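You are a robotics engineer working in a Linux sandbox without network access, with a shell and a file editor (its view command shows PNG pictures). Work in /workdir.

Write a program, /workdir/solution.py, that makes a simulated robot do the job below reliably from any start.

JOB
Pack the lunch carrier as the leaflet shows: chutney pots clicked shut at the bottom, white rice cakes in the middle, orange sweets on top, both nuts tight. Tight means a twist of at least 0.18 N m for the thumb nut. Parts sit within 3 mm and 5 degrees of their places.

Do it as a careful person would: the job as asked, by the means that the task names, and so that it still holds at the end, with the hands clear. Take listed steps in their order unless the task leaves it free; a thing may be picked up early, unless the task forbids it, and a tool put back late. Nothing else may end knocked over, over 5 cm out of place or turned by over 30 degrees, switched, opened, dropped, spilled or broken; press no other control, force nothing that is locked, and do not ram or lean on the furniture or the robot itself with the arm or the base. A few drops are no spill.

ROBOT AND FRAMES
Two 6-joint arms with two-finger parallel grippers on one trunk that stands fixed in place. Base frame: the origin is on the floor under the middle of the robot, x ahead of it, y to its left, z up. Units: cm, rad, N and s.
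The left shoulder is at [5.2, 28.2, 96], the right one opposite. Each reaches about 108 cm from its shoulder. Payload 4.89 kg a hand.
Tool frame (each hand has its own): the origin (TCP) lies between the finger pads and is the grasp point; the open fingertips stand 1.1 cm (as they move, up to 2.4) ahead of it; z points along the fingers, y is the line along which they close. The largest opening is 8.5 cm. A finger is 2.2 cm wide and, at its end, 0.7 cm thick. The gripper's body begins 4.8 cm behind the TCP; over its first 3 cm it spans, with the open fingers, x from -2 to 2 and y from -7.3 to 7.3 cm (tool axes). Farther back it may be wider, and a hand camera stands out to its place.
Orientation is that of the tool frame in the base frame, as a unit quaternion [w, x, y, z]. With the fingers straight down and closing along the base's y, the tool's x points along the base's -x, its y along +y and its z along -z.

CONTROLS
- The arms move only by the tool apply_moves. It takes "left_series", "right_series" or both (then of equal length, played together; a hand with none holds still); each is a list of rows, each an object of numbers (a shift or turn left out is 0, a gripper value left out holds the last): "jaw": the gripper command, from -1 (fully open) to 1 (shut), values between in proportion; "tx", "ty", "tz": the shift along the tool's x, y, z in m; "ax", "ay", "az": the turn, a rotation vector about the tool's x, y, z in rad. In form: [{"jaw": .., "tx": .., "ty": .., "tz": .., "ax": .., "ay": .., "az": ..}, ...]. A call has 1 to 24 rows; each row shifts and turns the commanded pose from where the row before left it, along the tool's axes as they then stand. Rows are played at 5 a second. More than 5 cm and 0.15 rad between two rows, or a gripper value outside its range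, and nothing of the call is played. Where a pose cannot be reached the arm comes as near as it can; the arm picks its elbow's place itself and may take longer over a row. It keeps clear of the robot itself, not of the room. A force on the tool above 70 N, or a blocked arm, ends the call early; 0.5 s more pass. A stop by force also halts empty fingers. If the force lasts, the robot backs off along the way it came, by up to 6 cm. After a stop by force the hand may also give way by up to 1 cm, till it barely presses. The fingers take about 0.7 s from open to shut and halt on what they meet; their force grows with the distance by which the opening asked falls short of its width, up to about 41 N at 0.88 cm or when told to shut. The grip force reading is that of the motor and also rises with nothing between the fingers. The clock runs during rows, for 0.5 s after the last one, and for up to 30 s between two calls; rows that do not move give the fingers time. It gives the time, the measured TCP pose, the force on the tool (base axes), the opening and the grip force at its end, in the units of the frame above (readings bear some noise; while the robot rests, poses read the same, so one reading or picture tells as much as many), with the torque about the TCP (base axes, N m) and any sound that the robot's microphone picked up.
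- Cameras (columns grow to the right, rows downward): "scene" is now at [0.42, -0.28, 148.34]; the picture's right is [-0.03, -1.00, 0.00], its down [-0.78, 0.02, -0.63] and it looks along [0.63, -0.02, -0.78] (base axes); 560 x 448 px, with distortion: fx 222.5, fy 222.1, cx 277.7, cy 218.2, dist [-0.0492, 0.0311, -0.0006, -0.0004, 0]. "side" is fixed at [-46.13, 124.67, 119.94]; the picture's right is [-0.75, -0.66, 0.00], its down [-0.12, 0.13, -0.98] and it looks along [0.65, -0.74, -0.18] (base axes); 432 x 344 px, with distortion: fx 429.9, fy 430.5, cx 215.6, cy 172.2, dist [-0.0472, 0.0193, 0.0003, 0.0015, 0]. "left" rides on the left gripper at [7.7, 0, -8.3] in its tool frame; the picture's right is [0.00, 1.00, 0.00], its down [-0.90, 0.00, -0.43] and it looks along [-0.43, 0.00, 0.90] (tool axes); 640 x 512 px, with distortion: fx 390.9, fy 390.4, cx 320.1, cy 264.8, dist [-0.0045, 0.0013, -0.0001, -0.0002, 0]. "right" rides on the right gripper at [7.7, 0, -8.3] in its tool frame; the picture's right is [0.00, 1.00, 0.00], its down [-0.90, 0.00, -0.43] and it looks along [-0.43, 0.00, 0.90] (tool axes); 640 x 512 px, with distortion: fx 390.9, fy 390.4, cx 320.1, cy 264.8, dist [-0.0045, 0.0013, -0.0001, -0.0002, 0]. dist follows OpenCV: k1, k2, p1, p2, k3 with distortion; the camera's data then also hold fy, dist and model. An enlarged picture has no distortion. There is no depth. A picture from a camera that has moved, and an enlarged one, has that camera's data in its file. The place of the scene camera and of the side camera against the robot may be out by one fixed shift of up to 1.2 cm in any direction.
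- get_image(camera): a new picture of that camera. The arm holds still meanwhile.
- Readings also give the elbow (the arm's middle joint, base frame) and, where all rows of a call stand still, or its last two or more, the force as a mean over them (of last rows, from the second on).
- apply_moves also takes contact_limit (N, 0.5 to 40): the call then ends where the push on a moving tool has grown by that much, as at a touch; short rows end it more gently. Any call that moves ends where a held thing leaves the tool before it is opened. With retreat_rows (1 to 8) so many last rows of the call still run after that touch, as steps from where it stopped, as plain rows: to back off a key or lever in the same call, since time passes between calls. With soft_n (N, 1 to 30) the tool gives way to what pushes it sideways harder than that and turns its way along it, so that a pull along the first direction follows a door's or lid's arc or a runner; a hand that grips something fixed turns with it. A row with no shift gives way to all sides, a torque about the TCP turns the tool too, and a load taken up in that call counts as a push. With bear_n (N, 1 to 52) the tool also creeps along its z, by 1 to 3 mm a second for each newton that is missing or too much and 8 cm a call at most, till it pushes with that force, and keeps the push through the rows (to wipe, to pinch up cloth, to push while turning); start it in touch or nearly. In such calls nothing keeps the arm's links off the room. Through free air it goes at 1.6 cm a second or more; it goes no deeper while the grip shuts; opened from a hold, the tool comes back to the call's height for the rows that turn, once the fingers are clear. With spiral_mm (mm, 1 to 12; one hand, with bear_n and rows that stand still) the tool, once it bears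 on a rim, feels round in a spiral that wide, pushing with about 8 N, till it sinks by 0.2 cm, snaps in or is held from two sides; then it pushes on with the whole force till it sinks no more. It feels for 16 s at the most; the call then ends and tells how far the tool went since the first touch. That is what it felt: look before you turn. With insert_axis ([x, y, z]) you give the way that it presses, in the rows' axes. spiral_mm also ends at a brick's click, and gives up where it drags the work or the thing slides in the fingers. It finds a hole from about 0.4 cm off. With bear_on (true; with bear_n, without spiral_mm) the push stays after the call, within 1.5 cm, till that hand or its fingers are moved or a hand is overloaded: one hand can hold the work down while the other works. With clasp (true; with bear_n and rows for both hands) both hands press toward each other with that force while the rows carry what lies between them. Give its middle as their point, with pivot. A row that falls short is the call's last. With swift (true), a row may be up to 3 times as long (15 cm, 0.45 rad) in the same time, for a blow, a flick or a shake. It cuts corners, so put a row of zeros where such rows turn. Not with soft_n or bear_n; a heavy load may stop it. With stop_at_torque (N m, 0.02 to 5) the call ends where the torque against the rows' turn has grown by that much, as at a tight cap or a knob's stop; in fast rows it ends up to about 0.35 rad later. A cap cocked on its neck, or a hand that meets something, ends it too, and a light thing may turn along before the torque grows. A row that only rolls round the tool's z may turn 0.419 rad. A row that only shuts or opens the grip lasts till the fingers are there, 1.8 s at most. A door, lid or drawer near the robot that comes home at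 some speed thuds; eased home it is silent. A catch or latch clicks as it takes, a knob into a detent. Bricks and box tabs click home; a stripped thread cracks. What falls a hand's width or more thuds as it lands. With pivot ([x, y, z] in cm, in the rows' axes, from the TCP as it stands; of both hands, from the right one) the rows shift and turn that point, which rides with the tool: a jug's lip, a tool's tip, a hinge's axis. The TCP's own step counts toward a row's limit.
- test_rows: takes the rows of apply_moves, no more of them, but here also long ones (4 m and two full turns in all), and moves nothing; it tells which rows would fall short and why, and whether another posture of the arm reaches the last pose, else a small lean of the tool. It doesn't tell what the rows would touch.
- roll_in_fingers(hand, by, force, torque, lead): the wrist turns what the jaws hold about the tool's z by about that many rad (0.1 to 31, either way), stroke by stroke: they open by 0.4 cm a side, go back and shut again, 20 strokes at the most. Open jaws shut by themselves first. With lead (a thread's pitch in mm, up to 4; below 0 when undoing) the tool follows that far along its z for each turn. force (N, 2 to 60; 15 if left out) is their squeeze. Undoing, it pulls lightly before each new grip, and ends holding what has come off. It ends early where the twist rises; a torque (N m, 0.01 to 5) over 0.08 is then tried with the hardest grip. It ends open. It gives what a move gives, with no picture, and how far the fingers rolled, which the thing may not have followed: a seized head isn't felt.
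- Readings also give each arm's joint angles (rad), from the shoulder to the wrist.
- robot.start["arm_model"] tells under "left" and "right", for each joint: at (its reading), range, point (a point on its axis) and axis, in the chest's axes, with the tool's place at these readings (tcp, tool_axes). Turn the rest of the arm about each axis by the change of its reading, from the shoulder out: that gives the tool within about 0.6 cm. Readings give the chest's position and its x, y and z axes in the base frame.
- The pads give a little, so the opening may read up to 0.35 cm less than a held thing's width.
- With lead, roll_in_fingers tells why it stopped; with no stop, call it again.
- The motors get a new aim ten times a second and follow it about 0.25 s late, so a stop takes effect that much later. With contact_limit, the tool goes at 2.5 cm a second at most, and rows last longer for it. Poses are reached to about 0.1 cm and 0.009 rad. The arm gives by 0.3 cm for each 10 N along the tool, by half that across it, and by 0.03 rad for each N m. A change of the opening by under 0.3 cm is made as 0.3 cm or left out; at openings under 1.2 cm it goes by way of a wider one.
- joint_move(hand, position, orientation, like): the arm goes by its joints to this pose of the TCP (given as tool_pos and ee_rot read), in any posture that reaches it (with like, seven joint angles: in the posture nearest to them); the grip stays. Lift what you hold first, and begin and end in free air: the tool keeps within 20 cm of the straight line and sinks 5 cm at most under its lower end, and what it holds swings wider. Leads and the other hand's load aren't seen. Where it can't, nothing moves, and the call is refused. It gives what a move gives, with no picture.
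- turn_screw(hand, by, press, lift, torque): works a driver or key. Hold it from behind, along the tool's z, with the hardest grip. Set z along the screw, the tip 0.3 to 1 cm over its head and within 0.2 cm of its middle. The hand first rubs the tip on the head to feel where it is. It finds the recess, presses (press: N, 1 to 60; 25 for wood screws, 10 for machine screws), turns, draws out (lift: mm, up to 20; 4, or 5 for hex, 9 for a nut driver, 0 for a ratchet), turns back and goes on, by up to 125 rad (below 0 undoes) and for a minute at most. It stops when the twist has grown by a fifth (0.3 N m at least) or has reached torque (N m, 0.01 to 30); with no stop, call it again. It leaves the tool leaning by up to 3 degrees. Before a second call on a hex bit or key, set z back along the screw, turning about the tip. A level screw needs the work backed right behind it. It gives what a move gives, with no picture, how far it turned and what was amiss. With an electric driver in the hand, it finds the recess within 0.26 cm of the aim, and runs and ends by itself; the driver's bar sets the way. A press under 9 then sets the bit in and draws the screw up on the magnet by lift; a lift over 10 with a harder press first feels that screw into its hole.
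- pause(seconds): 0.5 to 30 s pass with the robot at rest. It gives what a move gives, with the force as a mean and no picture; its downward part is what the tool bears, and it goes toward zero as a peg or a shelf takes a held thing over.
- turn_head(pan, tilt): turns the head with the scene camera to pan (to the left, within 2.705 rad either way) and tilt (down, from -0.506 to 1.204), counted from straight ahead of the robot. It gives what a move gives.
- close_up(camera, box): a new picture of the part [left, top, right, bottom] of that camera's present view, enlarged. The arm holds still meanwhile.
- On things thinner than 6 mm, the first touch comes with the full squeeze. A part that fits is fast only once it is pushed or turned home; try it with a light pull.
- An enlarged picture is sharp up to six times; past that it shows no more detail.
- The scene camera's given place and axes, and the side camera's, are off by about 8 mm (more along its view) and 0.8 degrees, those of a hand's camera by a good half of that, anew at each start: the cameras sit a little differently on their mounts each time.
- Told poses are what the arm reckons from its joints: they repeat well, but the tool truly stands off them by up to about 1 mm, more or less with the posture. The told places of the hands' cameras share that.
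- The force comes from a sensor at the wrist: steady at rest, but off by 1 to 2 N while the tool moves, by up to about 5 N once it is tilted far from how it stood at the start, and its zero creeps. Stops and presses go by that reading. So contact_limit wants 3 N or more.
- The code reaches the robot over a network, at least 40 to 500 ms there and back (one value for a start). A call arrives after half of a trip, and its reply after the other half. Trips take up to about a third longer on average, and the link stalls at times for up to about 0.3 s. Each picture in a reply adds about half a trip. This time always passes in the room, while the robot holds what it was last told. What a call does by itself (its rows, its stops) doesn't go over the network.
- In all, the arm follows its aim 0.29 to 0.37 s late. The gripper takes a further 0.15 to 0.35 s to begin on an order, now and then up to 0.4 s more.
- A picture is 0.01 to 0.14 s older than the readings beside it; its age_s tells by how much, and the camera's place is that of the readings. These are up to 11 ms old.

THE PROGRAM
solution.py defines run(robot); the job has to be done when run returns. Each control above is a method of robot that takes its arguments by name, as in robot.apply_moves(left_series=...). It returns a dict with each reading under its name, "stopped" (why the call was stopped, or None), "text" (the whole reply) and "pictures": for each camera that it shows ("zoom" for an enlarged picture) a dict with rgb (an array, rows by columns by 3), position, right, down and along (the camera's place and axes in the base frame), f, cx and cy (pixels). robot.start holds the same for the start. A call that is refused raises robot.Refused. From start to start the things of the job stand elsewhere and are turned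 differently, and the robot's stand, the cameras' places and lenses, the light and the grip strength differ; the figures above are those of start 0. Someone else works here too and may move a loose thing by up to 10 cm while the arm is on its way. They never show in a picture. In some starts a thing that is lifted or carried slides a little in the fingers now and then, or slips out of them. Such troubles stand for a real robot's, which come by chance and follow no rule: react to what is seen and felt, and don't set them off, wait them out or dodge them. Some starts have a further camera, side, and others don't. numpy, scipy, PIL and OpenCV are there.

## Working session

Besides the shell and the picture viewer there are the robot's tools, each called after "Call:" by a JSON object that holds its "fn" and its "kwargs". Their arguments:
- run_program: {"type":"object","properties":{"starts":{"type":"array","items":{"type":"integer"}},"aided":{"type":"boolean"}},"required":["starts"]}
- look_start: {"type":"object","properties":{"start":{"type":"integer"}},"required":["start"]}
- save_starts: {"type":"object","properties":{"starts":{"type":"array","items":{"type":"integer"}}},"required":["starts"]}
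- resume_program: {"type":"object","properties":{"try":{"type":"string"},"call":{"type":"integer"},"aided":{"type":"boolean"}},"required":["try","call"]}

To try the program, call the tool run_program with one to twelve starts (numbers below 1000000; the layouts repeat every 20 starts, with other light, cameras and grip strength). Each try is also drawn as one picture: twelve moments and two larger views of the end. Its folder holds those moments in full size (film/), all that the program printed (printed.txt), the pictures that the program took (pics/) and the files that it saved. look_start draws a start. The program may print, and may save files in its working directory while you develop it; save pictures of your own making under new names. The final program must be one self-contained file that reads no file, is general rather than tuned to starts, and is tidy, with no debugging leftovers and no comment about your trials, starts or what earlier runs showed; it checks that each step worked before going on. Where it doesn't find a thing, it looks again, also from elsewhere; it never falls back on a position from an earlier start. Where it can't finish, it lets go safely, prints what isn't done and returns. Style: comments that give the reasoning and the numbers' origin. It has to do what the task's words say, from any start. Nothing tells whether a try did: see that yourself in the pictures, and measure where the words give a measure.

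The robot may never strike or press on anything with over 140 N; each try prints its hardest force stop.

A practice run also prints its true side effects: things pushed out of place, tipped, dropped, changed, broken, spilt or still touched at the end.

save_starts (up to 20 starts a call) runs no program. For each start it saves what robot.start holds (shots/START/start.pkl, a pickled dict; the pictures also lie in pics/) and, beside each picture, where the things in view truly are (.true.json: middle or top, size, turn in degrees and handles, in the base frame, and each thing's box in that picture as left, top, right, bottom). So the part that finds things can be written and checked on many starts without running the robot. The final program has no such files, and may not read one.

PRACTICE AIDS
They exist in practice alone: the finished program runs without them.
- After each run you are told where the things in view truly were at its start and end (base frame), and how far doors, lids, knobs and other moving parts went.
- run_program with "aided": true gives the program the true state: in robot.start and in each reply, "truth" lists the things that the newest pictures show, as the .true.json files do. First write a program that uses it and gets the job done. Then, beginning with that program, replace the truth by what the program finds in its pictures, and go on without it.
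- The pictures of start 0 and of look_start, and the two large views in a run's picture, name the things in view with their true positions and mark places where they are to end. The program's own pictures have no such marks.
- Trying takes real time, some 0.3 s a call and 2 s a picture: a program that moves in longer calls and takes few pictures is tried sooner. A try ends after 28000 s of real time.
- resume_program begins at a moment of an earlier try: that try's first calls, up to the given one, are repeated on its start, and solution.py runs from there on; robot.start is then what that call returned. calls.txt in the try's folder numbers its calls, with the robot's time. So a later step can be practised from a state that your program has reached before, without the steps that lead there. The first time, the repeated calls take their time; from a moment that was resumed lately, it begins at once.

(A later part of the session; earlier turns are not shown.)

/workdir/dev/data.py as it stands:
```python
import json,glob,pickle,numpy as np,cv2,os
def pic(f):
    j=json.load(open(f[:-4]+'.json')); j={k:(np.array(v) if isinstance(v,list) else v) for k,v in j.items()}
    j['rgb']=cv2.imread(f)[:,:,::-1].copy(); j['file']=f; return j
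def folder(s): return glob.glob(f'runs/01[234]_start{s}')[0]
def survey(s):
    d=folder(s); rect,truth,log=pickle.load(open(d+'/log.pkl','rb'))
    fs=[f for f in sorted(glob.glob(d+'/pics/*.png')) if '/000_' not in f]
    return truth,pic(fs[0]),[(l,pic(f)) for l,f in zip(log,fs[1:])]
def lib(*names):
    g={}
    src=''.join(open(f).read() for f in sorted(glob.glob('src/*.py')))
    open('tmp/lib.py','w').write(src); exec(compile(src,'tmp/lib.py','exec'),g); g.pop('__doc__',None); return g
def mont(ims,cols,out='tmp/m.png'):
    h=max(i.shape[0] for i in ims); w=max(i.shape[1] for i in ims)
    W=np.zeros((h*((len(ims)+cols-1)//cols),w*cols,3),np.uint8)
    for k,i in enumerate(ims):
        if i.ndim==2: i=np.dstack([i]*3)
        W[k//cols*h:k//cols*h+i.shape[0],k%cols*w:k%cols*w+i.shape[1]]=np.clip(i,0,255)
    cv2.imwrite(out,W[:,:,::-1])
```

View /workdir/tmp/hidden.png

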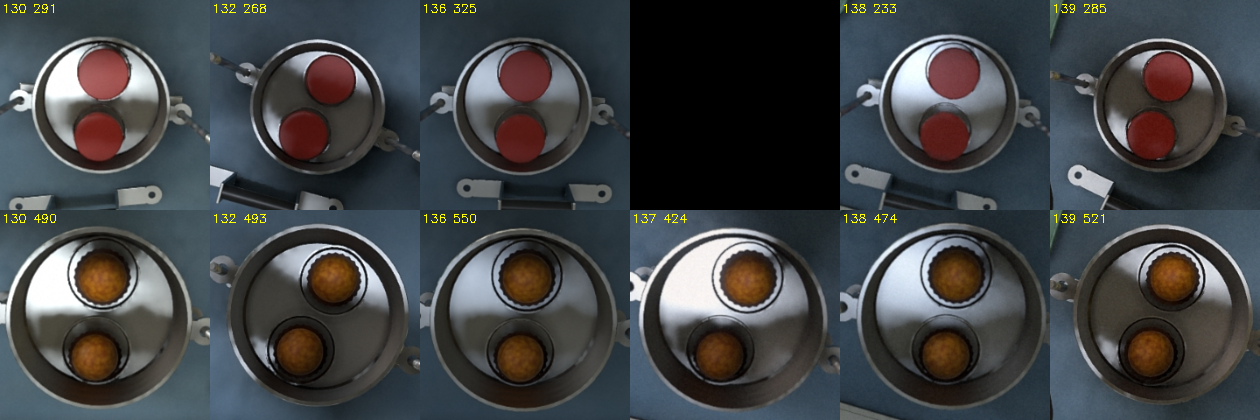

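Call:
{"fn": "run_program", "kwargs": {"starts": [140,141,142,143,144,145,146,147,148,149,150,151]}}

```text
start 140: the program ran to its end; ended at 1472 s after 862 calls; force stops 0; side effects: none; picture: runs/070_start140/film.png
truly, at the start (base frame, cm): carrier frame middle [72.5, -3.2, 81.5], turned -44.0 degrees; lunch tin middle [58.4, -14.7, 76.2], turned 44.0 degrees; lunch tin middle [45.0, -0.1, 76.2], turned -42.0 degrees; lunch tin middle [58.4, 11.1, 76.2], turned -41.0 degrees; carrier lid middle [96.8, -18.9, 75.2], turned -46.0 degrees; carrier handle middle [78.7, 4.2, 76.6], turned -43.0 degrees; chutney pot middle [75.0, -27.2, 75.7], turned -43.0 degrees; rice cake middle [77.8, -32.8, 75.6], turned 138.0 degrees; sweet ball middle [79.2, -43.6, 75.6], turned 32.0 degrees; chutney pot middle [77.4, -21.5, 75.7], turned 138.0 degrees; rice cake middle [83.2, -26.8, 75.6], turned 138.0 degrees; sweet ball middle [90.2, -32.8, 76.0], turned -122.0 degrees; pot lid middle [83.3, -13.0, 74.6], turned 128.0 degrees; thumb nut middle [66.0, 26.7, 74.9], turned -93.0 degrees; pot lid middle [88.9, -7.6, 74.6], turned 161.0 degrees; thumb nut middle [65.8, 18.8, 74.9], turned 71.0 degrees
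truly, at the end (base frame, cm): carrier frame middle [72.6, -3.1, 81.5], turned -44.0 degrees; lunch tin middle [72.6, -3.0, 76.8], turned -44.0 degrees; lunch tin middle [72.5, -3.1, 80.9], turned -45.0 degrees; lunch tin middle [72.6, -3.1, 85.0], turned -44.0 degrees; carrier lid middle [72.6, -3.1, 88.0], turned -44.0 degrees; carrier handle middle [72.5, -3.1, 90.2], turned -44.0 degrees; chutney pot middle [74.6, -0.9, 76.3], turned 83.0 degrees; sweet ball middle [70.6, -5.2, 84.8], turned 28.0 degrees; chutney pot middle [70.5, -5.2, 76.3], turned -167.0 degrees; rice cake middle [74.6, -0.9, 80.3], turned 174.0 degrees; sweet ball middle [74.7, -0.9, 84.8], turned -36.0 degrees; pot lid middle [74.7, -0.9, 77.5], turned 165.0 degrees; thumb nut middle [67.3, 2.0, 88.9], turned -178.0 degrees; thumb nut middle [77.9, -8.3, 88.9], turned -33.0 degrees; light switch rocker middle [69.6, 48.4, 119.3], turned to 7.0 degrees (shut -7.0, open 7.0)
truly, parts that move: light switch rocker turns from -7 (shut) to 7 (open) degrees: 7 at the start, 7 to 7 on the way, 7 at the end
Trouble: the tin does not go down.
The carrier is packed.

start 141: the program ran to its end; ended at 1855 s after 909 calls; force stops 0; side effects: none; picture: runs/070_start141/film.png
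truly, at the start (base frame, cm): carrier frame middle [71.9, -3.5, 81.5], turned -41.0 degrees; lunch tin middle [60.6, -15.0, 76.2], turned -41.0 degrees; lunch tin middle [44.8, 0.5, 76.2], turned -52.0 degrees; lunch tin middle [58.7, 11.0, 76.2], turned -52.0 degrees; carrier lid middle [95.3, -20.3, 75.2], turned -39.0 degrees; carrier handle middle [79.2, 3.6, 76.6], turned -52.0 degrees; chutney pot middle [71.4, -25.2, 75.7], turned 106.0 degrees; rice cake middle [75.9, -33.6, 75.6], turned 130.0 degrees; sweet ball middle [84.0, -37.0, 76.0], turned -160.0 degrees; chutney pot middle [79.0, -21.3, 75.7], turned -166.0 degrees; rice cake middle [82.0, -28.5, 75.6], turned 130.0 degrees; sweet ball middle [93.6, -37.7, 75.6], turned 79.0 degrees; pot lid middle [82.1, -13.1, 74.6], turned 151.0 degrees; thumb nut middle [67.7, 20.3, 74.9], turned -21.0 degrees; pot lid middle [89.3, -7.4, 74.6], turned 137.0 degrees; thumb nut middle [70.3, 14.1, 74.9], turned 79.0 degrees
truly, at the end (base frame, cm): carrier frame middle [72.0, -3.5, 81.5], turned -41.0 degrees; lunch tin middle [72.0, -3.4, 76.8], turned -41.0 degrees; lunch tin middle [72.0, -3.5, 80.9], turned -42.0 degrees; lunch tin middle [72.0, -3.5, 85.0], turned -41.0 degrees; carrier lid middle [72.0, -3.5, 88.0], turned -41.0 degrees; carrier handle middle [72.0, -3.5, 90.2], turned -42.0 degrees; chutney pot middle [74.1, -1.1, 76.3], turned -155.0 degrees; rice cake middle [74.0, -1.2, 80.3], turned 168.0 degrees; sweet ball middle [74.0, -1.3, 84.8], turned -109.0 degrees; chutney pot middle [70.1, -5.6, 76.3], turned -158.0 degrees; rice cake middle [70.0, -5.7, 80.3], turned 128.0 degrees; sweet ball middle [70.0, -5.7, 84.8], turned 168.0 degrees; pot lid middle [74.1, -1.1, 77.4], turned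 -161.0 degrees; thumb nut middle [77.5, -8.4, 88.9], turned -60.0 degrees; pot lid middle [70.1, -5.6, 77.4], turned 155.0 degrees; thumb nut middle [66.4, 1.4, 88.9], turned -53.0 degrees
Trouble: the sweet has slipped out.
The carrier is packed.

start 142: the program ran to its end; ended at 1571 s after 799 calls; force stops 0; side effects: none; picture: runs/070_start142/film.png
truly, at the start (base frame, cm): carrier frame middle [69.1, 6.7, 81.5], turned -43.0 degrees; lunch tin middle [55.4, -3.5, 76.2], turned 46.0 degrees; lunch tin middle [40.2, 9.8, 76.2], turned -14.0 degrees; lunch tin middle [57.5, 22.5, 76.2], turned -49.0 degrees; carrier lid middle [92.4, -8.2, 75.2], turned -47.0 degrees; carrier handle middle [76.4, 14.1, 76.6], turned -44.0 degrees; chutney pot middle [66.5, -17.6, 75.7], turned 21.0 degrees; rice cake middle [73.9, -22.8, 75.6], turned -38.0 degrees; sweet ball middle [82.9, -24.8, 76.0], turned -148.0 degrees; chutney pot middle [73.3, -12.9, 75.7], turned 140.0 degrees; rice cake middle [79.4, -18.0, 75.6], turned 140.0 degrees; sweet ball middle [62.5, -23.5, 75.6], turned -16.0 degrees; pot lid middle [79.4, -2.5, 74.6], turned 136.0 degrees; thumb nut middle [73.7, 40.3, 74.9], turned 163.0 degrees; pot lid middle [84.1, 3.4, 74.6], turned 137.0 degrees; thumb nut middle [72.3, 31.3, 74.9], turned 163.0 degrees
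truly, at the end (base frame, cm): carrier frame middle [69.1, 6.8, 81.5], turned -43.0 degrees; lunch tin middle [69.1, 6.9, 76.8], turned -43.0 degrees; lunch tin middle [69.1, 6.8, 80.9], turned -43.0 degrees; lunch tin middle [69.0, 6.9, 85.0], turned -43.0 degrees; carrier lid middle [69.2, 6.9, 88.0], turned -43.0 degrees; carrier handle middle [69.2, 6.8, 90.2], turned -43.0 degrees; chutney pot middle [67.2, 4.6, 76.3], turned 18.0 degrees; rice cake middle [71.3, 9.1, 80.3], turned -11.0 degrees; sweet ball middle [71.1, 9.1, 84.8], turned -102.0 degrees; chutney pot middle [71.2, 9.1, 76.3], turned -173.0 degrees; rice cake middle [67.1, 4.7, 80.3], turned 106.0 degrees; sweet ball middle [67.1, 4.7, 84.8], turned -19.0 degrees; pot lid middle [67.2, 4.6, 77.4], turned -167.0 degrees; thumb nut middle [63.7, 11.8, 88.9], turned 62.0 degrees; pot lid middle [71.2, 9.1, 77.4], turned 105.0 degrees; thumb nut middle [74.6, 1.8, 88.9], turned -18.0 degrees
The carrier is packed.

start 143: the program ran to its end; ended at 1408 s after 823 calls; force stops 0; side effects: none; picture: runs/070_start143/film.png
truly, at the start (base frame, cm): carrier frame middle [66.8, -4.6, 81.5], turned -46.0 degrees; lunch tin middle [53.9, -14.4, 76.2], turned -56.0 degrees; lunch tin middle [38.8, -0.3, 76.2], turned -49.0 degrees; lunch tin middle [49.4, 10.9, 76.2], turned -47.0 degrees; carrier lid middle [90.4, -20.1, 75.2], turned -53.0 degrees; carrier handle middle [71.6, 7.0, 76.6], turned -46.0 degrees; chutney pot middle [64.3, -29.0, 75.7], turned 138.0 degrees; rice cake middle [70.2, -34.3, 75.6], turned 138.0 degrees; sweet ball middle [75.2, -38.6, 76.0], turned -55.0 degrees; chutney pot middle [68.8, -21.2, 75.7], turned 89.0 degrees; rice cake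 middle [75.5, -28.4, 75.6], turned 138.0 degrees; sweet ball middle [83.8, -33.0, 76.0], turned 82.0 degrees; pot lid middle [77.6, -13.3, 74.6], turned 129.0 degrees; thumb nut middle [65.9, 25.3, 74.9], turned 146.0 degrees; pot lid middle [83.4, -6.6, 74.6], turned 138.0 degrees; thumb nut middle [54.8, 21.7, 74.9], turned 12.0 degrees
truly, at the end (base frame, cm): carrier frame middle [66.8, -4.5, 81.5], turned -46.0 degrees; lunch tin middle [66.8, -4.6, 76.8], turned -47.0 degrees; lunch tin middle [66.7, -4.5, 80.9], turned -46.0 degrees; lunch tin middle [66.7, -4.5, 85.0], turned -47.0 degrees; carrier lid middle [66.8, -4.5, 88.0], turned -47.0 degrees; carrier handle middle [66.8, -4.5, 90.2], turned -47.0 degrees; chutney pot middle [69.1, -2.4, 76.3], turned -169.0 degrees; rice cake middle [64.6, -6.5, 80.3], turned 172.0 degrees; sweet ball middle [68.9, -2.4, 84.8], turned -3.0 degrees; chutney pot middle [64.6, -6.6, 76.3], turned 82.0 degrees; rice cake middle [69.0, -2.4, 80.3], turned 172.0 degrees; sweet ball middle [64.6, -6.5, 84.8], turned 121.0 degrees; pot lid middle [64.6, -6.6, 77.4], turned 162.0 degrees; thumb nut middle [61.7, 0.8, 88.9], turned -45.0 degrees; pot lid middle [69.1, -2.4, 77.4], turned 142.0 degrees; thumb nut middle [71.9, -9.9, 88.9], turned -50.0 degrees
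Trouble: the sweet has slipped out.
The carrier is packed.

start 144: the program ran to its end; ended at 1484 s after 797 calls; force stops 0; side effects: none; picture: runs/070_start144/film.png
truly, at the start (base frame, cm): carrier frame middle [65.1, 2.8, 81.5], turned -45.0 degrees; lunch tin middle [53.8, -9.0, 76.2], turned -44.0 degrees; lunch tin middle [40.1, 3.5, 76.2], turned -45.0 degrees; lunch tin middle [52.6, 17.3, 76.2], turned -43.0 degrees; carrier lid middle [90.5, -14.5, 75.2], turned -43.0 degrees; carrier handle middle [74.4, 11.5, 76.6], turned -42.0 degrees; chutney pot middle [65.6, -20.5, 75.7], turned -127.0 degrees; rice cake middle [69.5, -25.6, 75.6], turned 131.0 degrees; sweet ball middle [74.7, -31.5, 76.0], turned 131.0 degrees; chutney pot middle [70.4, -14.4, 75.7], turned 131.0 degrees; rice cake middle [76.6, -21.8, 75.6], turned 127.0 degrees; sweet ball middle [80.8, -26.3, 76.0], turned 131.0 degrees; pot lid middle [76.5, -4.7, 74.6], turned -26.0 degrees; thumb nut middle [55.7, 32.0, 74.9], turned -56.0 degrees; pot lid middle [81.9, 0.2, 74.6], turned 128.0 degrees; thumb nut middle [63.4, 30.1, 74.9], turned 44.0 degrees
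truly, at the end (base frame, cm): carrier frame middle [65.1, 2.9, 81.5], turned -45.0 degrees; lunch tin middle [65.2, 2.9, 76.8], turned -45.0 degrees; lunch tin middle [65.1, 2.9, 80.9], turned -45.0 degrees; lunch tin middle [65.2, 2.9, 85.0], turned -45.0 degrees; carrier lid middle [65.1, 3.0, 88.0], turned -45.0 degrees; carrier handle middle [65.1, 3.0, 90.2], turned -45.0 degrees; chutney pot middle [67.3, 5.2, 76.3], turned -2.0 degrees; rice cake middle [67.3, 5.1, 80.3], turned 176.0 degrees; sweet ball middle [67.3, 5.1, 84.8], turned -174.0 degrees; chutney pot middle [63.1, 0.9, 76.3], turned -173.0 degrees; rice cake middle [63.0, 0.8, 80.3], turned -178.0 degrees; sweet ball middle [63.1, 0.8, 84.8], turned -174.0 degrees; pot lid middle [63.1, 0.9, 77.4], turned 0.0 degrees; thumb nut middle [70.3, -2.3, 88.9], turned -129.0 degrees; pot lid middle [67.3, 5.2, 77.4], turned 103.0 degrees; thumb nut middle [59.9, 8.2, 88.9], turned 1.0 degrees
The carrier is packed.

start 145: the program ran to its end; ended at 1479 s after 838 calls; force stops 0; side effects: none; picture: runs/070_start145/film.png
truly, at the start (base frame, cm): carrier frame middle [68.5, 1.7, 81.5], turned -42.0 degrees; lunch tin middle [57.6, -12.9, 76.2], turned -43.0 degrees; lunch tin middle [38.8, 4.9, 76.2], turned 12.0 degrees; lunch tin middle [54.2, 16.8, 76.2], turned 140.0 degrees; carrier lid middle [92.6, -16.3, 75.2], turned -45.0 degrees; carrier handle middle [76.2, 6.9, 76.6], turned -45.0 degrees; chutney pot middle [66.5, -28.5, 75.7], turned -169.0 degrees; rice cake middle [72.9, -31.6, 75.6], turned 132.0 degrees; sweet ball middle [78.2, -37.4, 76.0], turned 132.0 degrees; chutney pot middle [75.1, -18.8, 75.7], turned 80.0 degrees; rice cake middle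 [78.8, -26.2, 75.6], turned 132.0 degrees; sweet ball middle [85.3, -31.2, 76.0], turned 29.0 degrees; pot lid middle [79.2, -9.8, 74.6], turned 151.0 degrees; thumb nut middle [67.2, 30.8, 74.9], turned -21.0 degrees; pot lid middle [84.0, -4.2, 74.6], turned 122.0 degrees; thumb nut middle [63.0, 26.8, 74.9], turned 117.0 degrees
truly, at the end (base frame, cm): carrier frame middle [68.6, 1.6, 81.5], turned -42.0 degrees; lunch tin middle [68.6, 1.7, 76.8], turned -42.0 degrees; lunch tin middle [68.6, 1.7, 85.0], turned -42.0 degrees; lunch tin middle [68.6, 1.7, 80.9], turned 138.0 degrees; carrier lid middle [68.6, 1.7, 88.0], turned -42.0 degrees; carrier handle middle [68.6, 1.7, 90.2], turned -43.0 degrees; chutney pot middle [70.6, 3.9, 76.3], turned -71.0 degrees; rice cake middle [66.6, -0.6, 80.3], turned 180.0 degrees; sweet ball middle [70.7, 3.9, 84.8], turned -170.0 degrees; chutney pot middle [66.6, -0.5, 76.3], turned 87.0 degrees; rice cake middle [70.6, 4.0, 80.3], turned 180.0 degrees; sweet ball middle [66.5, -0.4, 84.8], turned 87.0 degrees; pot lid middle [66.6, -0.5, 77.4], turned -161.0 degrees; thumb nut middle [63.1, 6.6, 88.9], turned 140.0 degrees; pot lid middle [70.6, 3.9, 77.4], turned 110.0 degrees; thumb nut middle [74.1, -3.3, 88.9], turned 23.0 degrees
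Trouble: the sweet is not where it was.
The carrier is packed.

start 146: the program ran to its end; ended at 1468 s after 852 calls; force stops 0; side effects: none; picture: runs/070_start146/film.png
truly, at the start (base frame, cm): carrier frame middle [63.8, -4.0, 81.5], turned -50.0 degrees; lunch tin middle [54.5, -17.8, 76.2], turned -50.0 degrees; lunch tin middle [36.8, -0.2, 76.2], turned -28.0 degrees; lunch tin middle [49.4, 10.4, 76.2], turned -46.0 degrees; carrier lid middle [89.6, -19.5, 75.2], turned -51.0 degrees; carrier handle middle [73.0, 4.1, 76.6], turned -43.0 degrees; chutney pot middle [67.0, -29.2, 75.7], turned 109.0 degrees; rice cake middle [72.0, -34.1, 75.6], turned 135.0 degrees; sweet ball middle [76.5, -39.3, 76.0], turned -2.0 degrees; chutney pot middle [72.2, -22.8, 75.7], turned 135.0 degrees; rice cake middle [77.7, -28.4, 75.6], turned 135.0 degrees; sweet ball middle [83.3, -34.1, 76.0], turned 135.0 degrees; pot lid middle [75.4, -13.1, 74.6], turned 137.0 degrees; thumb nut middle [52.1, 21.7, 74.9], turned 177.0 degrees; pot lid middle [81.2, -7.0, 74.6], turned 36.0 degrees; thumb nut middle [58.9, 19.9, 74.9], turned -156.0 degrees
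truly, at the end (base frame, cm): carrier frame middle [63.8, -4.0, 81.5], turned -50.0 degrees; lunch tin middle [63.8, -4.0, 76.8], turned -50.0 degrees; lunch tin middle [63.8, -4.0, 80.9], turned -50.0 degrees; lunch tin middle [63.9, -3.9, 85.0], turned -50.0 degrees; carrier lid middle [63.8, -3.9, 88.0], turned -50.0 degrees; carrier handle middle [63.9, -3.9, 90.2], turned -50.0 degrees; chutney pot middle [61.5, -5.8, 76.3], turned 149.0 degrees; rice cake middle [61.6, -5.8, 80.3], turned -159.0 degrees; sweet ball middle [66.2, -2.0, 84.8], turned 28.0 degrees; chutney pot middle [66.2, -2.0, 76.3], turned -175.0 degrees; rice cake middle [66.1, -1.9, 80.3], turned 165.0 degrees; sweet ball middle [61.6, -5.9, 84.8], turned -176.0 degrees; pot lid middle [61.5, -5.8, 77.4], turned 156.0 degrees; thumb nut middle [59.1, 1.7, 88.9], turned 92.0 degrees; pot lid middle [66.2, -2.0, 77.4], turned -5.0 degrees; thumb nut middle [68.6, -9.7, 88.9], turned 141.0 degrees
Trouble: the rice cake is not where it was.
The carrier is packed.

start 147: the program ran to its end; ended at 1587 s after 872 calls; force stops 0; side effects: none; picture: runs/070_start147/film.png
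truly, at the start (base frame, cm): carrier frame middle [71.1, -3.8, 81.5], turned -45.0 degrees; lunch tin middle [60.1, -17.1, 76.2], turned -134.0 degrees; lunch tin middle [41.5, -1.6, 76.2], turned 116.0 degrees; lunch tin middle [54.9, 9.0, 76.2], turned -47.0 degrees; carrier lid middle [97.0, -20.5, 75.2], turned -46.0 degrees; carrier handle middle [77.7, 3.5, 76.6], turned -45.0 degrees; chutney pot middle [72.6, -28.8, 75.7], turned 135.0 degrees; rice cake middle [78.2, -34.4, 75.6], turned 135.0 degrees; sweet ball middle [90.9, -35.8, 76.0], turned 8.0 degrees; chutney pot middle [80.3, -21.9, 75.7], turned 153.0 degrees; rice cake middle [83.9, -28.8, 75.6], turned 135.0 degrees; sweet ball middle [72.3, -38.4, 75.6], turned 106.0 degrees; pot lid middle [82.9, -14.3, 74.6], turned 128.0 degrees; thumb nut middle [75.2, 20.8, 74.9], turned 112.0 degrees; pot lid middle [89.1, -8.0, 74.6], turned 147.0 degrees; thumb nut middle [63.0, 17.6, 74.9], turned 109.0 degrees
truly, at the end (base frame, cm): carrier frame middle [71.2, -3.8, 81.5], turned -45.0 degrees; lunch tin middle [71.3, -3.7, 76.8], turned 135.0 degrees; lunch tin middle [71.3, -3.7, 80.9], turned 135.0 degrees; lunch tin middle [71.2, -3.7, 85.0], turned -45.0 degrees; carrier lid middle [71.3, -3.7, 88.0], turned -45.0 degrees; carrier handle middle [71.2, -3.7, 90.2], turned -45.0 degrees; chutney pot middle [73.3, -1.6, 76.3], turned 170.0 degrees; rice cake middle [69.1, -5.8, 80.3], turned 170.0 degrees; sweet ball middle [69.1, -5.8, 84.8], turned 103.0 degrees; chutney pot middle [69.1, -5.8, 76.3], turned 147.0 degrees; rice cake middle [73.4, -1.5, 80.3], turned 170.0 degrees; sweet ball middle [73.3, -1.6, 84.8], turned 111.0 degrees; pot lid middle [73.3, -1.6, 77.4], turned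 153.0 degrees; thumb nut middle [66.0, 1.5, 88.9], turned 89.0 degrees; pot lid middle [69.1, -5.8, 77.4], turned 142.0 degrees; thumb nut middle [76.4, -9.0, 88.9], turned 2.0 degrees
Trouble: the chutney pot has slipped out.
Trouble: the carrier lid has slipped out.
The carrier is packed.

start 148: the program ran to its end; ended at 1452 s after 796 calls; force stops 0; side effects: none; picture: runs/070_start148/film.png
truly, at the start (base frame, cm): carrier frame middle [72.4, -3.0, 81.5], turned -43.0 degrees; lunch tin middle [62.2, -15.9, 76.2], turned -49.0 degrees; lunch tin middle [48.3, -2.0, 76.2], turned -49.0 degrees; lunch tin middle [57.5, 10.7, 76.2], turned -43.0 degrees; carrier lid middle [96.3, -22.4, 75.2], turned -40.0 degrees; carrier handle middle [79.8, 3.4, 76.6], turned -45.0 degrees; chutney pot middle [68.7, -28.6, 75.7], turned 82.0 degrees; rice cake middle [76.7, -34.9, 75.6], turned 133.0 degrees; sweet ball middle [82.1, -40.7, 76.0], turned 133.0 degrees; chutney pot middle [77.2, -23.6, 75.7], turned 133.0 degrees; rice cake middle [82.6, -29.4, 75.6], turned 133.0 degrees; sweet ball middle [87.9, -35.2, 76.0], turned 133.0 degrees; pot lid middle [82.9, -11.6, 74.6], turned 149.0 degrees; thumb nut middle [66.9, 21.8, 74.9], turned -125.0 degrees; pot lid middle [88.6, -7.6, 74.6], turned 131.0 degrees; thumb nut middle [69.1, 13.7, 74.9], turned 107.0 degrees
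truly, at the end (base frame, cm): carrier frame middle [72.5, -3.0, 81.5], turned -43.0 degrees; lunch tin middle [72.5, -3.0, 76.8], turned -42.0 degrees; lunch tin middle [72.4, -2.9, 80.9], turned -43.0 degrees; lunch tin middle [72.4, -2.9, 85.0], turned -43.0 degrees; carrier lid middle [72.6, -2.9, 88.0], turned -43.0 degrees; carrier handle middle [72.6, -2.9, 90.2], turned -43.0 degrees; chutney pot middle [70.6, -5.2, 76.3], turned 90.0 degrees; rice cake middle [70.4, -5.1, 80.3], turned 170.0 degrees; sweet ball middle [70.4, -5.1, 84.8], turned -170.0 degrees; chutney pot middle [74.5, -0.6, 76.3], turned -169.0 degrees; rice cake middle [74.6, -0.8, 80.3], turned 179.0 degrees; sweet ball middle [74.6, -0.7, 84.8], turned -170.0 degrees; pot lid middle [74.5, -0.6, 77.4], turned -164.0 degrees; thumb nut middle [67.1, 2.1, 88.9], turned 160.0 degrees; pot lid middle [70.6, -5.2, 77.4], turned 119.0 degrees; thumb nut middle [77.9, -8.0, 88.9], turned 4.0 degrees
The carrier is packed.

start 149: the program ran to its end; ended at 2968 s after 1309 calls; force stops 1, the hardest at 81 N; side effects: none; picture: runs/070_start149/film.png
truly, at the start (base frame, cm): carrier frame middle [70.8, -5.0, 81.5], turned -52.0 degrees; lunch tin middle [57.5, -18.3, 76.2], turned 151.0 degrees; lunch tin middle [44.5, -0.9, 76.2], turned -48.0 degrees; lunch tin middle [56.4, 9.7, 76.2], turned -42.0 degrees; carrier lid middle [95.6, -19.4, 75.2], turned -43.0 degrees; carrier handle middle [75.8, 4.2, 76.6], turned -42.0 degrees; chutney pot middle [71.5, -29.2, 75.7], turned 142.0 degrees; rice cake middle [77.8, -34.1, 75.6], turned 142.0 degrees; sweet ball middle [79.7, -44.4, 75.6], turned -107.0 degrees; chutney pot middle [75.1, -21.5,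 75.7], turned -146.0 degrees; rice cake middle [82.7, -27.7, 75.6], turned 142.0 degrees; sweet ball middle [88.9, -32.6, 76.0], turned 142.0 degrees; pot lid middle [85.1, -11.0, 74.6], turned 129.0 degrees; thumb nut middle [70.2, 24.7, 74.9], turned -12.0 degrees; pot lid middle [87.4, -3.5, 74.6], turned -139.0 degrees; thumb nut middle [65.3, 15.7, 74.9], turned 126.0 degrees
truly, at the end (base frame, cm): carrier frame middle [80.7, -18.8, 82.2], turned -50.0 degrees; lunch tin middle [80.7, -18.9, 81.6], turned 130.0 degrees; lunch tin middle [80.2, -19.2, 77.6], turned -50.0 degrees; lunch tin middle [81.1, -18.5, 85.7], turned -50.0 degrees; carrier lid middle [81.4, -18.2, 88.7], turned -51.0 degrees; carrier handle middle [81.7, -18.0, 90.9], turned -50.0 degrees; chutney pot middle [82.8, -16.8, 76.6], turned -169.0 degrees; rice cake middle [82.7, -16.7, 80.6], turned 160.0 degrees; sweet ball middle [79.1, -19.7, 85.9], turned 149.0 degrees; chutney pot middle [78.5, -21.0, 77.5], turned -51.0 degrees; rice cake middle [78.6, -20.8, 81.5], turned 154.0 degrees; pot lid middle [82.9, -16.7, 77.7], turned -123.0 degrees; thumb nut middle [52.3, -3.1, 74.9], turned 140.0 degrees; thumb nut middle [86.2, -23.7, 89.7], turned 86.0 degrees; light switch rocker middle [69.6, 48.4, 119.3], turned to 7.0 degrees (shut -7.0, open 7.0)
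truly, parts that move: light switch rocker turns from -7 (shut) to 7 (open) degrees: 7 at the start, 7 to 7 on the way, 7 at the end
Trouble: the handle has slipped out.
Trouble: no thumb nut in sight.
Trouble: the carrier is not where it was.
Trouble: the carrier is not in sight.
Trouble: the carrier is not in sight.
Trouble: the carrier is not in sight.
Trouble: the carrier is not in sight.
Trouble: the carrier is not in sight.
Trouble: stopped in row 21 (right hand): the force on the tool passed its limit at 81 N (the readings are from after the stop); the commanded pose is now the measured one.
Trouble: the carrier is not in sight.
Trouble: the carrier is not in sight.
Trouble: the carrier is not in sight.
Trouble: the carrier is not where it was.
Trouble: the carrier is not where it was.
Trouble: the carrier is not where it was.
Trouble: the carrier is not where it was.
Trouble: the carrier is not where it was.
Trouble: the thumb nut does not go down.
Trouble: the thumb nut does not go down.
Not done: placing a thumb nut (step 15), fastening a thumb nut (step 15), tightening a thumb nut (step 15), tightening a thumb nut (step 14).

start 150: the program ran to its end; ended at 1607 s after 782 calls; force stops 0; side effects: none; picture: runs/070_start150/film.png
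truly, at the start (base frame, cm): carrier frame middle [71.0, 3.5, 81.5], turned -50.0 degrees; lunch tin middle [59.1, -8.3, 76.2], turned 43.0 degrees; lunch tin middle [45.6, 5.8, 76.2], turned -44.0 degrees; lunch tin middle [55.7, 16.9, 76.2], turned -40.0 degrees; carrier lid middle [95.1, -12.4, 75.2], turned -46.0 degrees; carrier handle middle [80.2, 10.2, 76.6], turned -39.0 degrees; chutney pot middle [71.0, -18.8, 75.7], turned 127.0 degrees; rice cake middle [75.8, -25.1, 75.6], turned 127.0 degrees; sweet ball middle [80.6, -31.4, 76.0], turned 127.0 degrees; chutney pot middle [77.4, -14.0, 75.7], turned 127.0 degrees; rice cake middle [82.2, -20.3, 75.6], turned 127.0 degrees; sweet ball middle [87.0, -26.6, 76.0], turned 127.0 degrees; pot lid middle [83.7, -5.0, 74.6], turned 142.0 degrees; thumb nut middle [68.8, 37.0, 74.9], turned -110.0 degrees; pot lid middle [89.0, 0.7, 74.6], turned 151.0 degrees; thumb nut middle [67.9, 21.2, 74.9], turned 29.0 degrees
truly, at the end (base frame, cm): carrier frame middle [71.0, 3.5, 81.5], turned -49.0 degrees; lunch tin middle [71.1, 3.6, 76.8], turned -49.0 degrees; lunch tin middle [71.0, 3.6, 80.9], turned -50.0 degrees; lunch tin middle [71.1, 3.6, 85.0], turned -49.0 degrees; carrier lid middle [71.1, 3.6, 88.0], turned -49.0 degrees; carrier handle middle [71.1, 3.6, 90.2], turned -50.0 degrees; chutney pot middle [68.8, 1.7, 76.3], turned -172.0 degrees; rice cake middle [73.4, 5.5, 80.3], turned 168.0 degrees; sweet ball middle [68.9, 1.7, 84.8], turned -172.0 degrees; chutney pot middle [73.3, 5.5, 76.3], turned 78.0 degrees; rice cake middle [68.9, 1.7, 80.3], turned 169.0 degrees; sweet ball middle [73.4, 5.5, 84.8], turned -172.0 degrees; pot lid middle [73.3, 5.5, 77.4], turned 166.0 degrees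; thumb nut middle [75.9, -2.1, 88.9], turned 156.0 degrees; pot lid middle [68.8, 1.7, 77.4], turned -148.0 degrees; thumb nut middle [66.2, 9.2, 88.9], turned -58.0 degrees
The carrier is packed.

start 151: the program ran to its end; ended at 1705 s after 946 calls; force stops 0; side effects: none; picture: runs/070_start151/film.png
truly, at the start (base frame, cm): carrier frame middle [76.4, 0.5, 81.5], turned -49.0 degrees; lunch tin middle [65.1, -11.8, 76.2], turned 129.0 degrees; lunch tin middle [47.6, 2.4, 76.2], turned -67.0 degrees; lunch tin middle [61.8, 14.4, 76.2], turned -49.0 degrees; carrier lid middle [106.3, -11.2, 75.2], turned -41.0 degrees; carrier handle middle [79.3, 13.7, 76.6], turned -47.0 degrees; chutney pot middle [76.4, -23.9, 75.7], turned 136.0 degrees; rice cake middle [82.2, -29.3, 75.6], turned 136.0 degrees; sweet ball middle [87.9, -34.8, 76.0], turned 136.0 degrees; chutney pot middle [83.4, -15.9, 75.7], turned -54.0 degrees; rice cake middle [88.4, -24.8, 75.6], turned -58.0 degrees; sweet ball middle [96.0, -27.9, 76.0], turned -31.0 degrees; pot lid middle [86.6, -8.3, 74.6], turned 139.0 degrees; thumb nut middle [63.7, 28.2, 74.9], turned 99.0 degrees; pot lid middle [94.2, -4.1, 74.6], turned 21.0 degrees; thumb nut middle [68.1, 22.7, 74.9], turned 124.0 degrees
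truly, at the end (base frame, cm): carrier frame middle [76.6, 0.5, 81.5], turned -50.0 degrees; lunch tin middle [76.6, 0.5, 76.8], turned 130.0 degrees; lunch tin middle [76.6, 0.5, 85.0], turned -51.0 degrees; lunch tin middle [76.6, 0.4, 80.9], turned -51.0 degrees; carrier lid middle [76.6, 0.6, 88.0], turned -50.0 degrees; carrier handle middle [76.7, 0.5, 90.2], turned -51.0 degrees; chutney pot middle [78.9, 2.5, 76.3], turned -174.0 degrees; rice cake middle [74.3, -1.4, 80.3], turned 167.0 degrees; sweet ball middle [78.8, 2.3, 84.8], turned -174.0 degrees; chutney pot middle [74.3, -1.5, 76.3], turned 27.0 degrees; rice cake middle [78.9, 2.3, 80.3], turned -38.0 degrees; thumb nut middle [71.9, 6.2, 88.9], turned -173.0 degrees; pot lid middle [74.3, -1.5, 77.4], turned 31.0 degrees; thumb nut middle [81.3, -5.2, 88.9], turned -10.0 degrees; light switch rocker middle [73.2, 51.9, 119.3], turned to 7.0 degrees (shut -7.0, open 7.0)
truly, parts that move: light switch rocker turns from -7 (shut) to 7 (open) degrees: 7 at the start, 7 to 7 on the way, 7 at the end
Trouble: the tin has slipped out.
Trouble: the carrier lid is not where it was.
Trouble: the thumb nut has slipped out.
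The carrier is packed.
```

```bash
cd /workdir; cmp solution.py dev/final_069.py && echo same; cat runs/070_start149/printed.txt | cut -c1-100 | head -4; ls runs/070_start149/film; ls runs/070_start149/pics/*.png | xargs -n1 basename | sort -n | sed 's/.png//;s/_left/L/;s/_right/R/;s/_scene/S/' | tr '\n' ' '; echo; cat dev/mp.py; cat dev/replay.py | head -40
```

```text
same
Trouble: the handle has slipped out.
Trouble: no thumb nut in sight.
Trouble: the carrier is not where it was.
Trouble: the carrier is not in sight.
00_0s.png
01_51s.png
02_140s.png
03_285s.png
04_448s.png
05_703s.png
06_965s.png
07_1194s.png
08_1472s.png
09_2038s.png
10_2505s.png
11_2968s.png
000L 000R 000S 000_side 002S 007L 010L 012L 015L 018L 020L 023L 025L 028L 032R 034R 037R 039R 042R 044R 047R 049R 052R 059L 065L 069L 070L 074L 087L 093R 100R 104R 105R 110R 121R 125R 132R 136R 137R 143R 154R 157R 164R 168R 169R 174R 183R 194R 197R 203R 206R 207R 211R 221R 232R 238L 244L 250L 254L 256L 258L 261R 263R 265R 268R 272L 274L 276L 278L 281L 284L 287L 289L 291L 295R 297R 299R 301R 307L 313L 317L 328L 332L 335L 336L 341L 350L 355R 364R 368R 369R 374R 383R 387R 391R 395R 396R 401R 411R 417L 423L 426L 427L 432L 441L 446R 450R 453R 454R 459R 470R 473R 479R 482R 483R 488R 499R 502R 508R 511R 512R 515R 526R 531L 537L 540L 541L 544L 552L 558R 564R 568R 569R 572R 580R 594R 695L 700L 703L 705L 707L 711R 713R 715R 717R 720R 722R 724R 726R 728R 731R 735R 738R 739R 741R 752L 754L 756L 758L 762R 764R 766R 768R 771L 773L 775L 777L 780L 784L 786L 788L 790L 793R 795R 797R 799R 801R 806L 809L 811L 813L 817R 819R 821R 823R 825R 830L 832L 834L 836L 839R 841R 843R 845R 847R 852L 855L 857L 859L 862R 864R 866R 868R 870R 875L 878L 880L 882L 885R 887R 889R 891R 894R 900L 902L 904L 906L 909R 911R 913R 915R 918L 920L 922L 924L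 927L 931L 933L 935L 937L 940R 942R 944R 946R 948R 953L 956L 958L 960L 963R 965R 967R 969R 972R 977L 979L 981L 983L 986R 988R 990R 992R 994R 999L 1005L 1008L 1009L 1011L 1022L 1024L 1026L 1028L 1031R 1033R 1035R 1037R 1039R 1044L 1050L 1053L 1054L 1056L 1065L 1068L 1070L 1072L 1076R 1078R 1080R 1082R 1084R 1089L 1093L 1096L 1097L 1099L 1109L 1111L 1113L 1115L 1118R 1120R 1122R 1124R 1127R 1132L 1138L 1141L 1142L 1144L 1154L 1156L 1158L 1160L 1163R 1165R 1167R 1169R 1171R 1176L 1182L 1185L 1187L 1193L 1196L 1198L 1200L 1203R 1205R 1207R 1209R 1211R 1214L 1216L 1219L 1221L 1226L 1241L 1243L 1245L 1247L 1249L 1252L 1268R 1270R 1272R 1274R 1276R 1280R 1286R 1289R 1290R 1295R 1301R 1312L 1315L 1317L 1319L 1323R 1325R 1327R 1329R 1331R 1334R 1340R 1343R 1344R 1349R 1372R 
import sys; sys.path.insert(0,'dev')
from data import *
run,a,b=sys.argv[1],int(sys.argv[2]),int(sys.argv[3]); ims=[]
for f in sorted(glob.glob(f'runs/{run}/pics/*.png')):
    n=int(os.path.basename(f).split('_')[0])
    if a<=n<=b:
        p=pic(f)
        if len(sys.argv)>4 and p['position'][2]>float(sys.argv[4]): continue
        im=cv2.resize(p['rgb'],None,fx=.4,fy=.4,interpolation=cv2.INTER_AREA); cv2.putText(im,'%d z%.1f'%(n,p['position'][2]),(2,14),0,.5,(255,255,0),1); ims.append(im)
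mont(ims,6)
"""Rebuilds the program's state from the pictures of a run of the final build."""
import sys; sys.path.insert(0,'dev')
from data import *
G=lib(); globals().update({k:v for k,v in G.items() if k[:2]!='__'})
np.set_printoptions(precision=2,suppress=True,linewidth=200)
CAM=np.eye(4); CAM[:3,:3]=Rotation.from_matrix(np.array([[0,1,0],[-.9,0,-.43],[-.43,0,.9]]).T).as_matrix(); CAM[:3,3]=(7.7,0,-8.3)
def put(arm,T):
    x,y,z,w=Rotation.from_matrix(T[:3,:3]).as_quat(); arm.reply=dict(arm.reply,**{arm.side+'_tool_pos':T[:3,3],arm.side+'_ee_rot':[w,x,y,z]}); arm.aim=T
def view_of(arm,f,scale=1.):
    p=pic(f); T=View(p,Camera()).told@inv(CAM); fg=hand_spheres(OPEN); fg[:,:3]=carry(T,fg[:,:3]); return View(p,arm.camera,fg,scale)
def files(run,a=1,b=99999):
    n=lambda f:int(os.path.basename(f).split('_')[0]); return sorted((f for f in glob.glob(f'runs/{run}/pics/*.png') if a<=n(f)<=b),key=n)
def views(s,run,a,b): return [view_of(s.arms['right' in f],f) for f in files(run,a,b)]
def state(run,upto):
    F=iter(files(run)); start=pickle.load(open('shots/%d/start.pkl'%(int(run.split('start')[1])%20),'rb'))
    robot=type('R',(),dict(start=start,turn_head=lambda **k:0,get_image=lambda camera:{'pictures':{camera:pic(next(F))}}))
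    Arm.move=lambda a,*g,**k:g and put(a,g[-1]); Arm.jaws=lambda a,w:0
    def look(a,scale=1.):
        f=next(F); assert a.side in f,f; return view_of(a,f,scale)
    Arm.look=look
    s=Packer(robot); s.prepare(0)
    for step in range(1,upto+1):
        k=STEPS[step][0]; s.parts.remove([p for p in s.loose if p.kind is k][0]); s.placed[step]=Part(k,s.seat(step)); s.parts.append(s.placed[step])
        if k is CAP: s.fastened.add(step)
    return s
```

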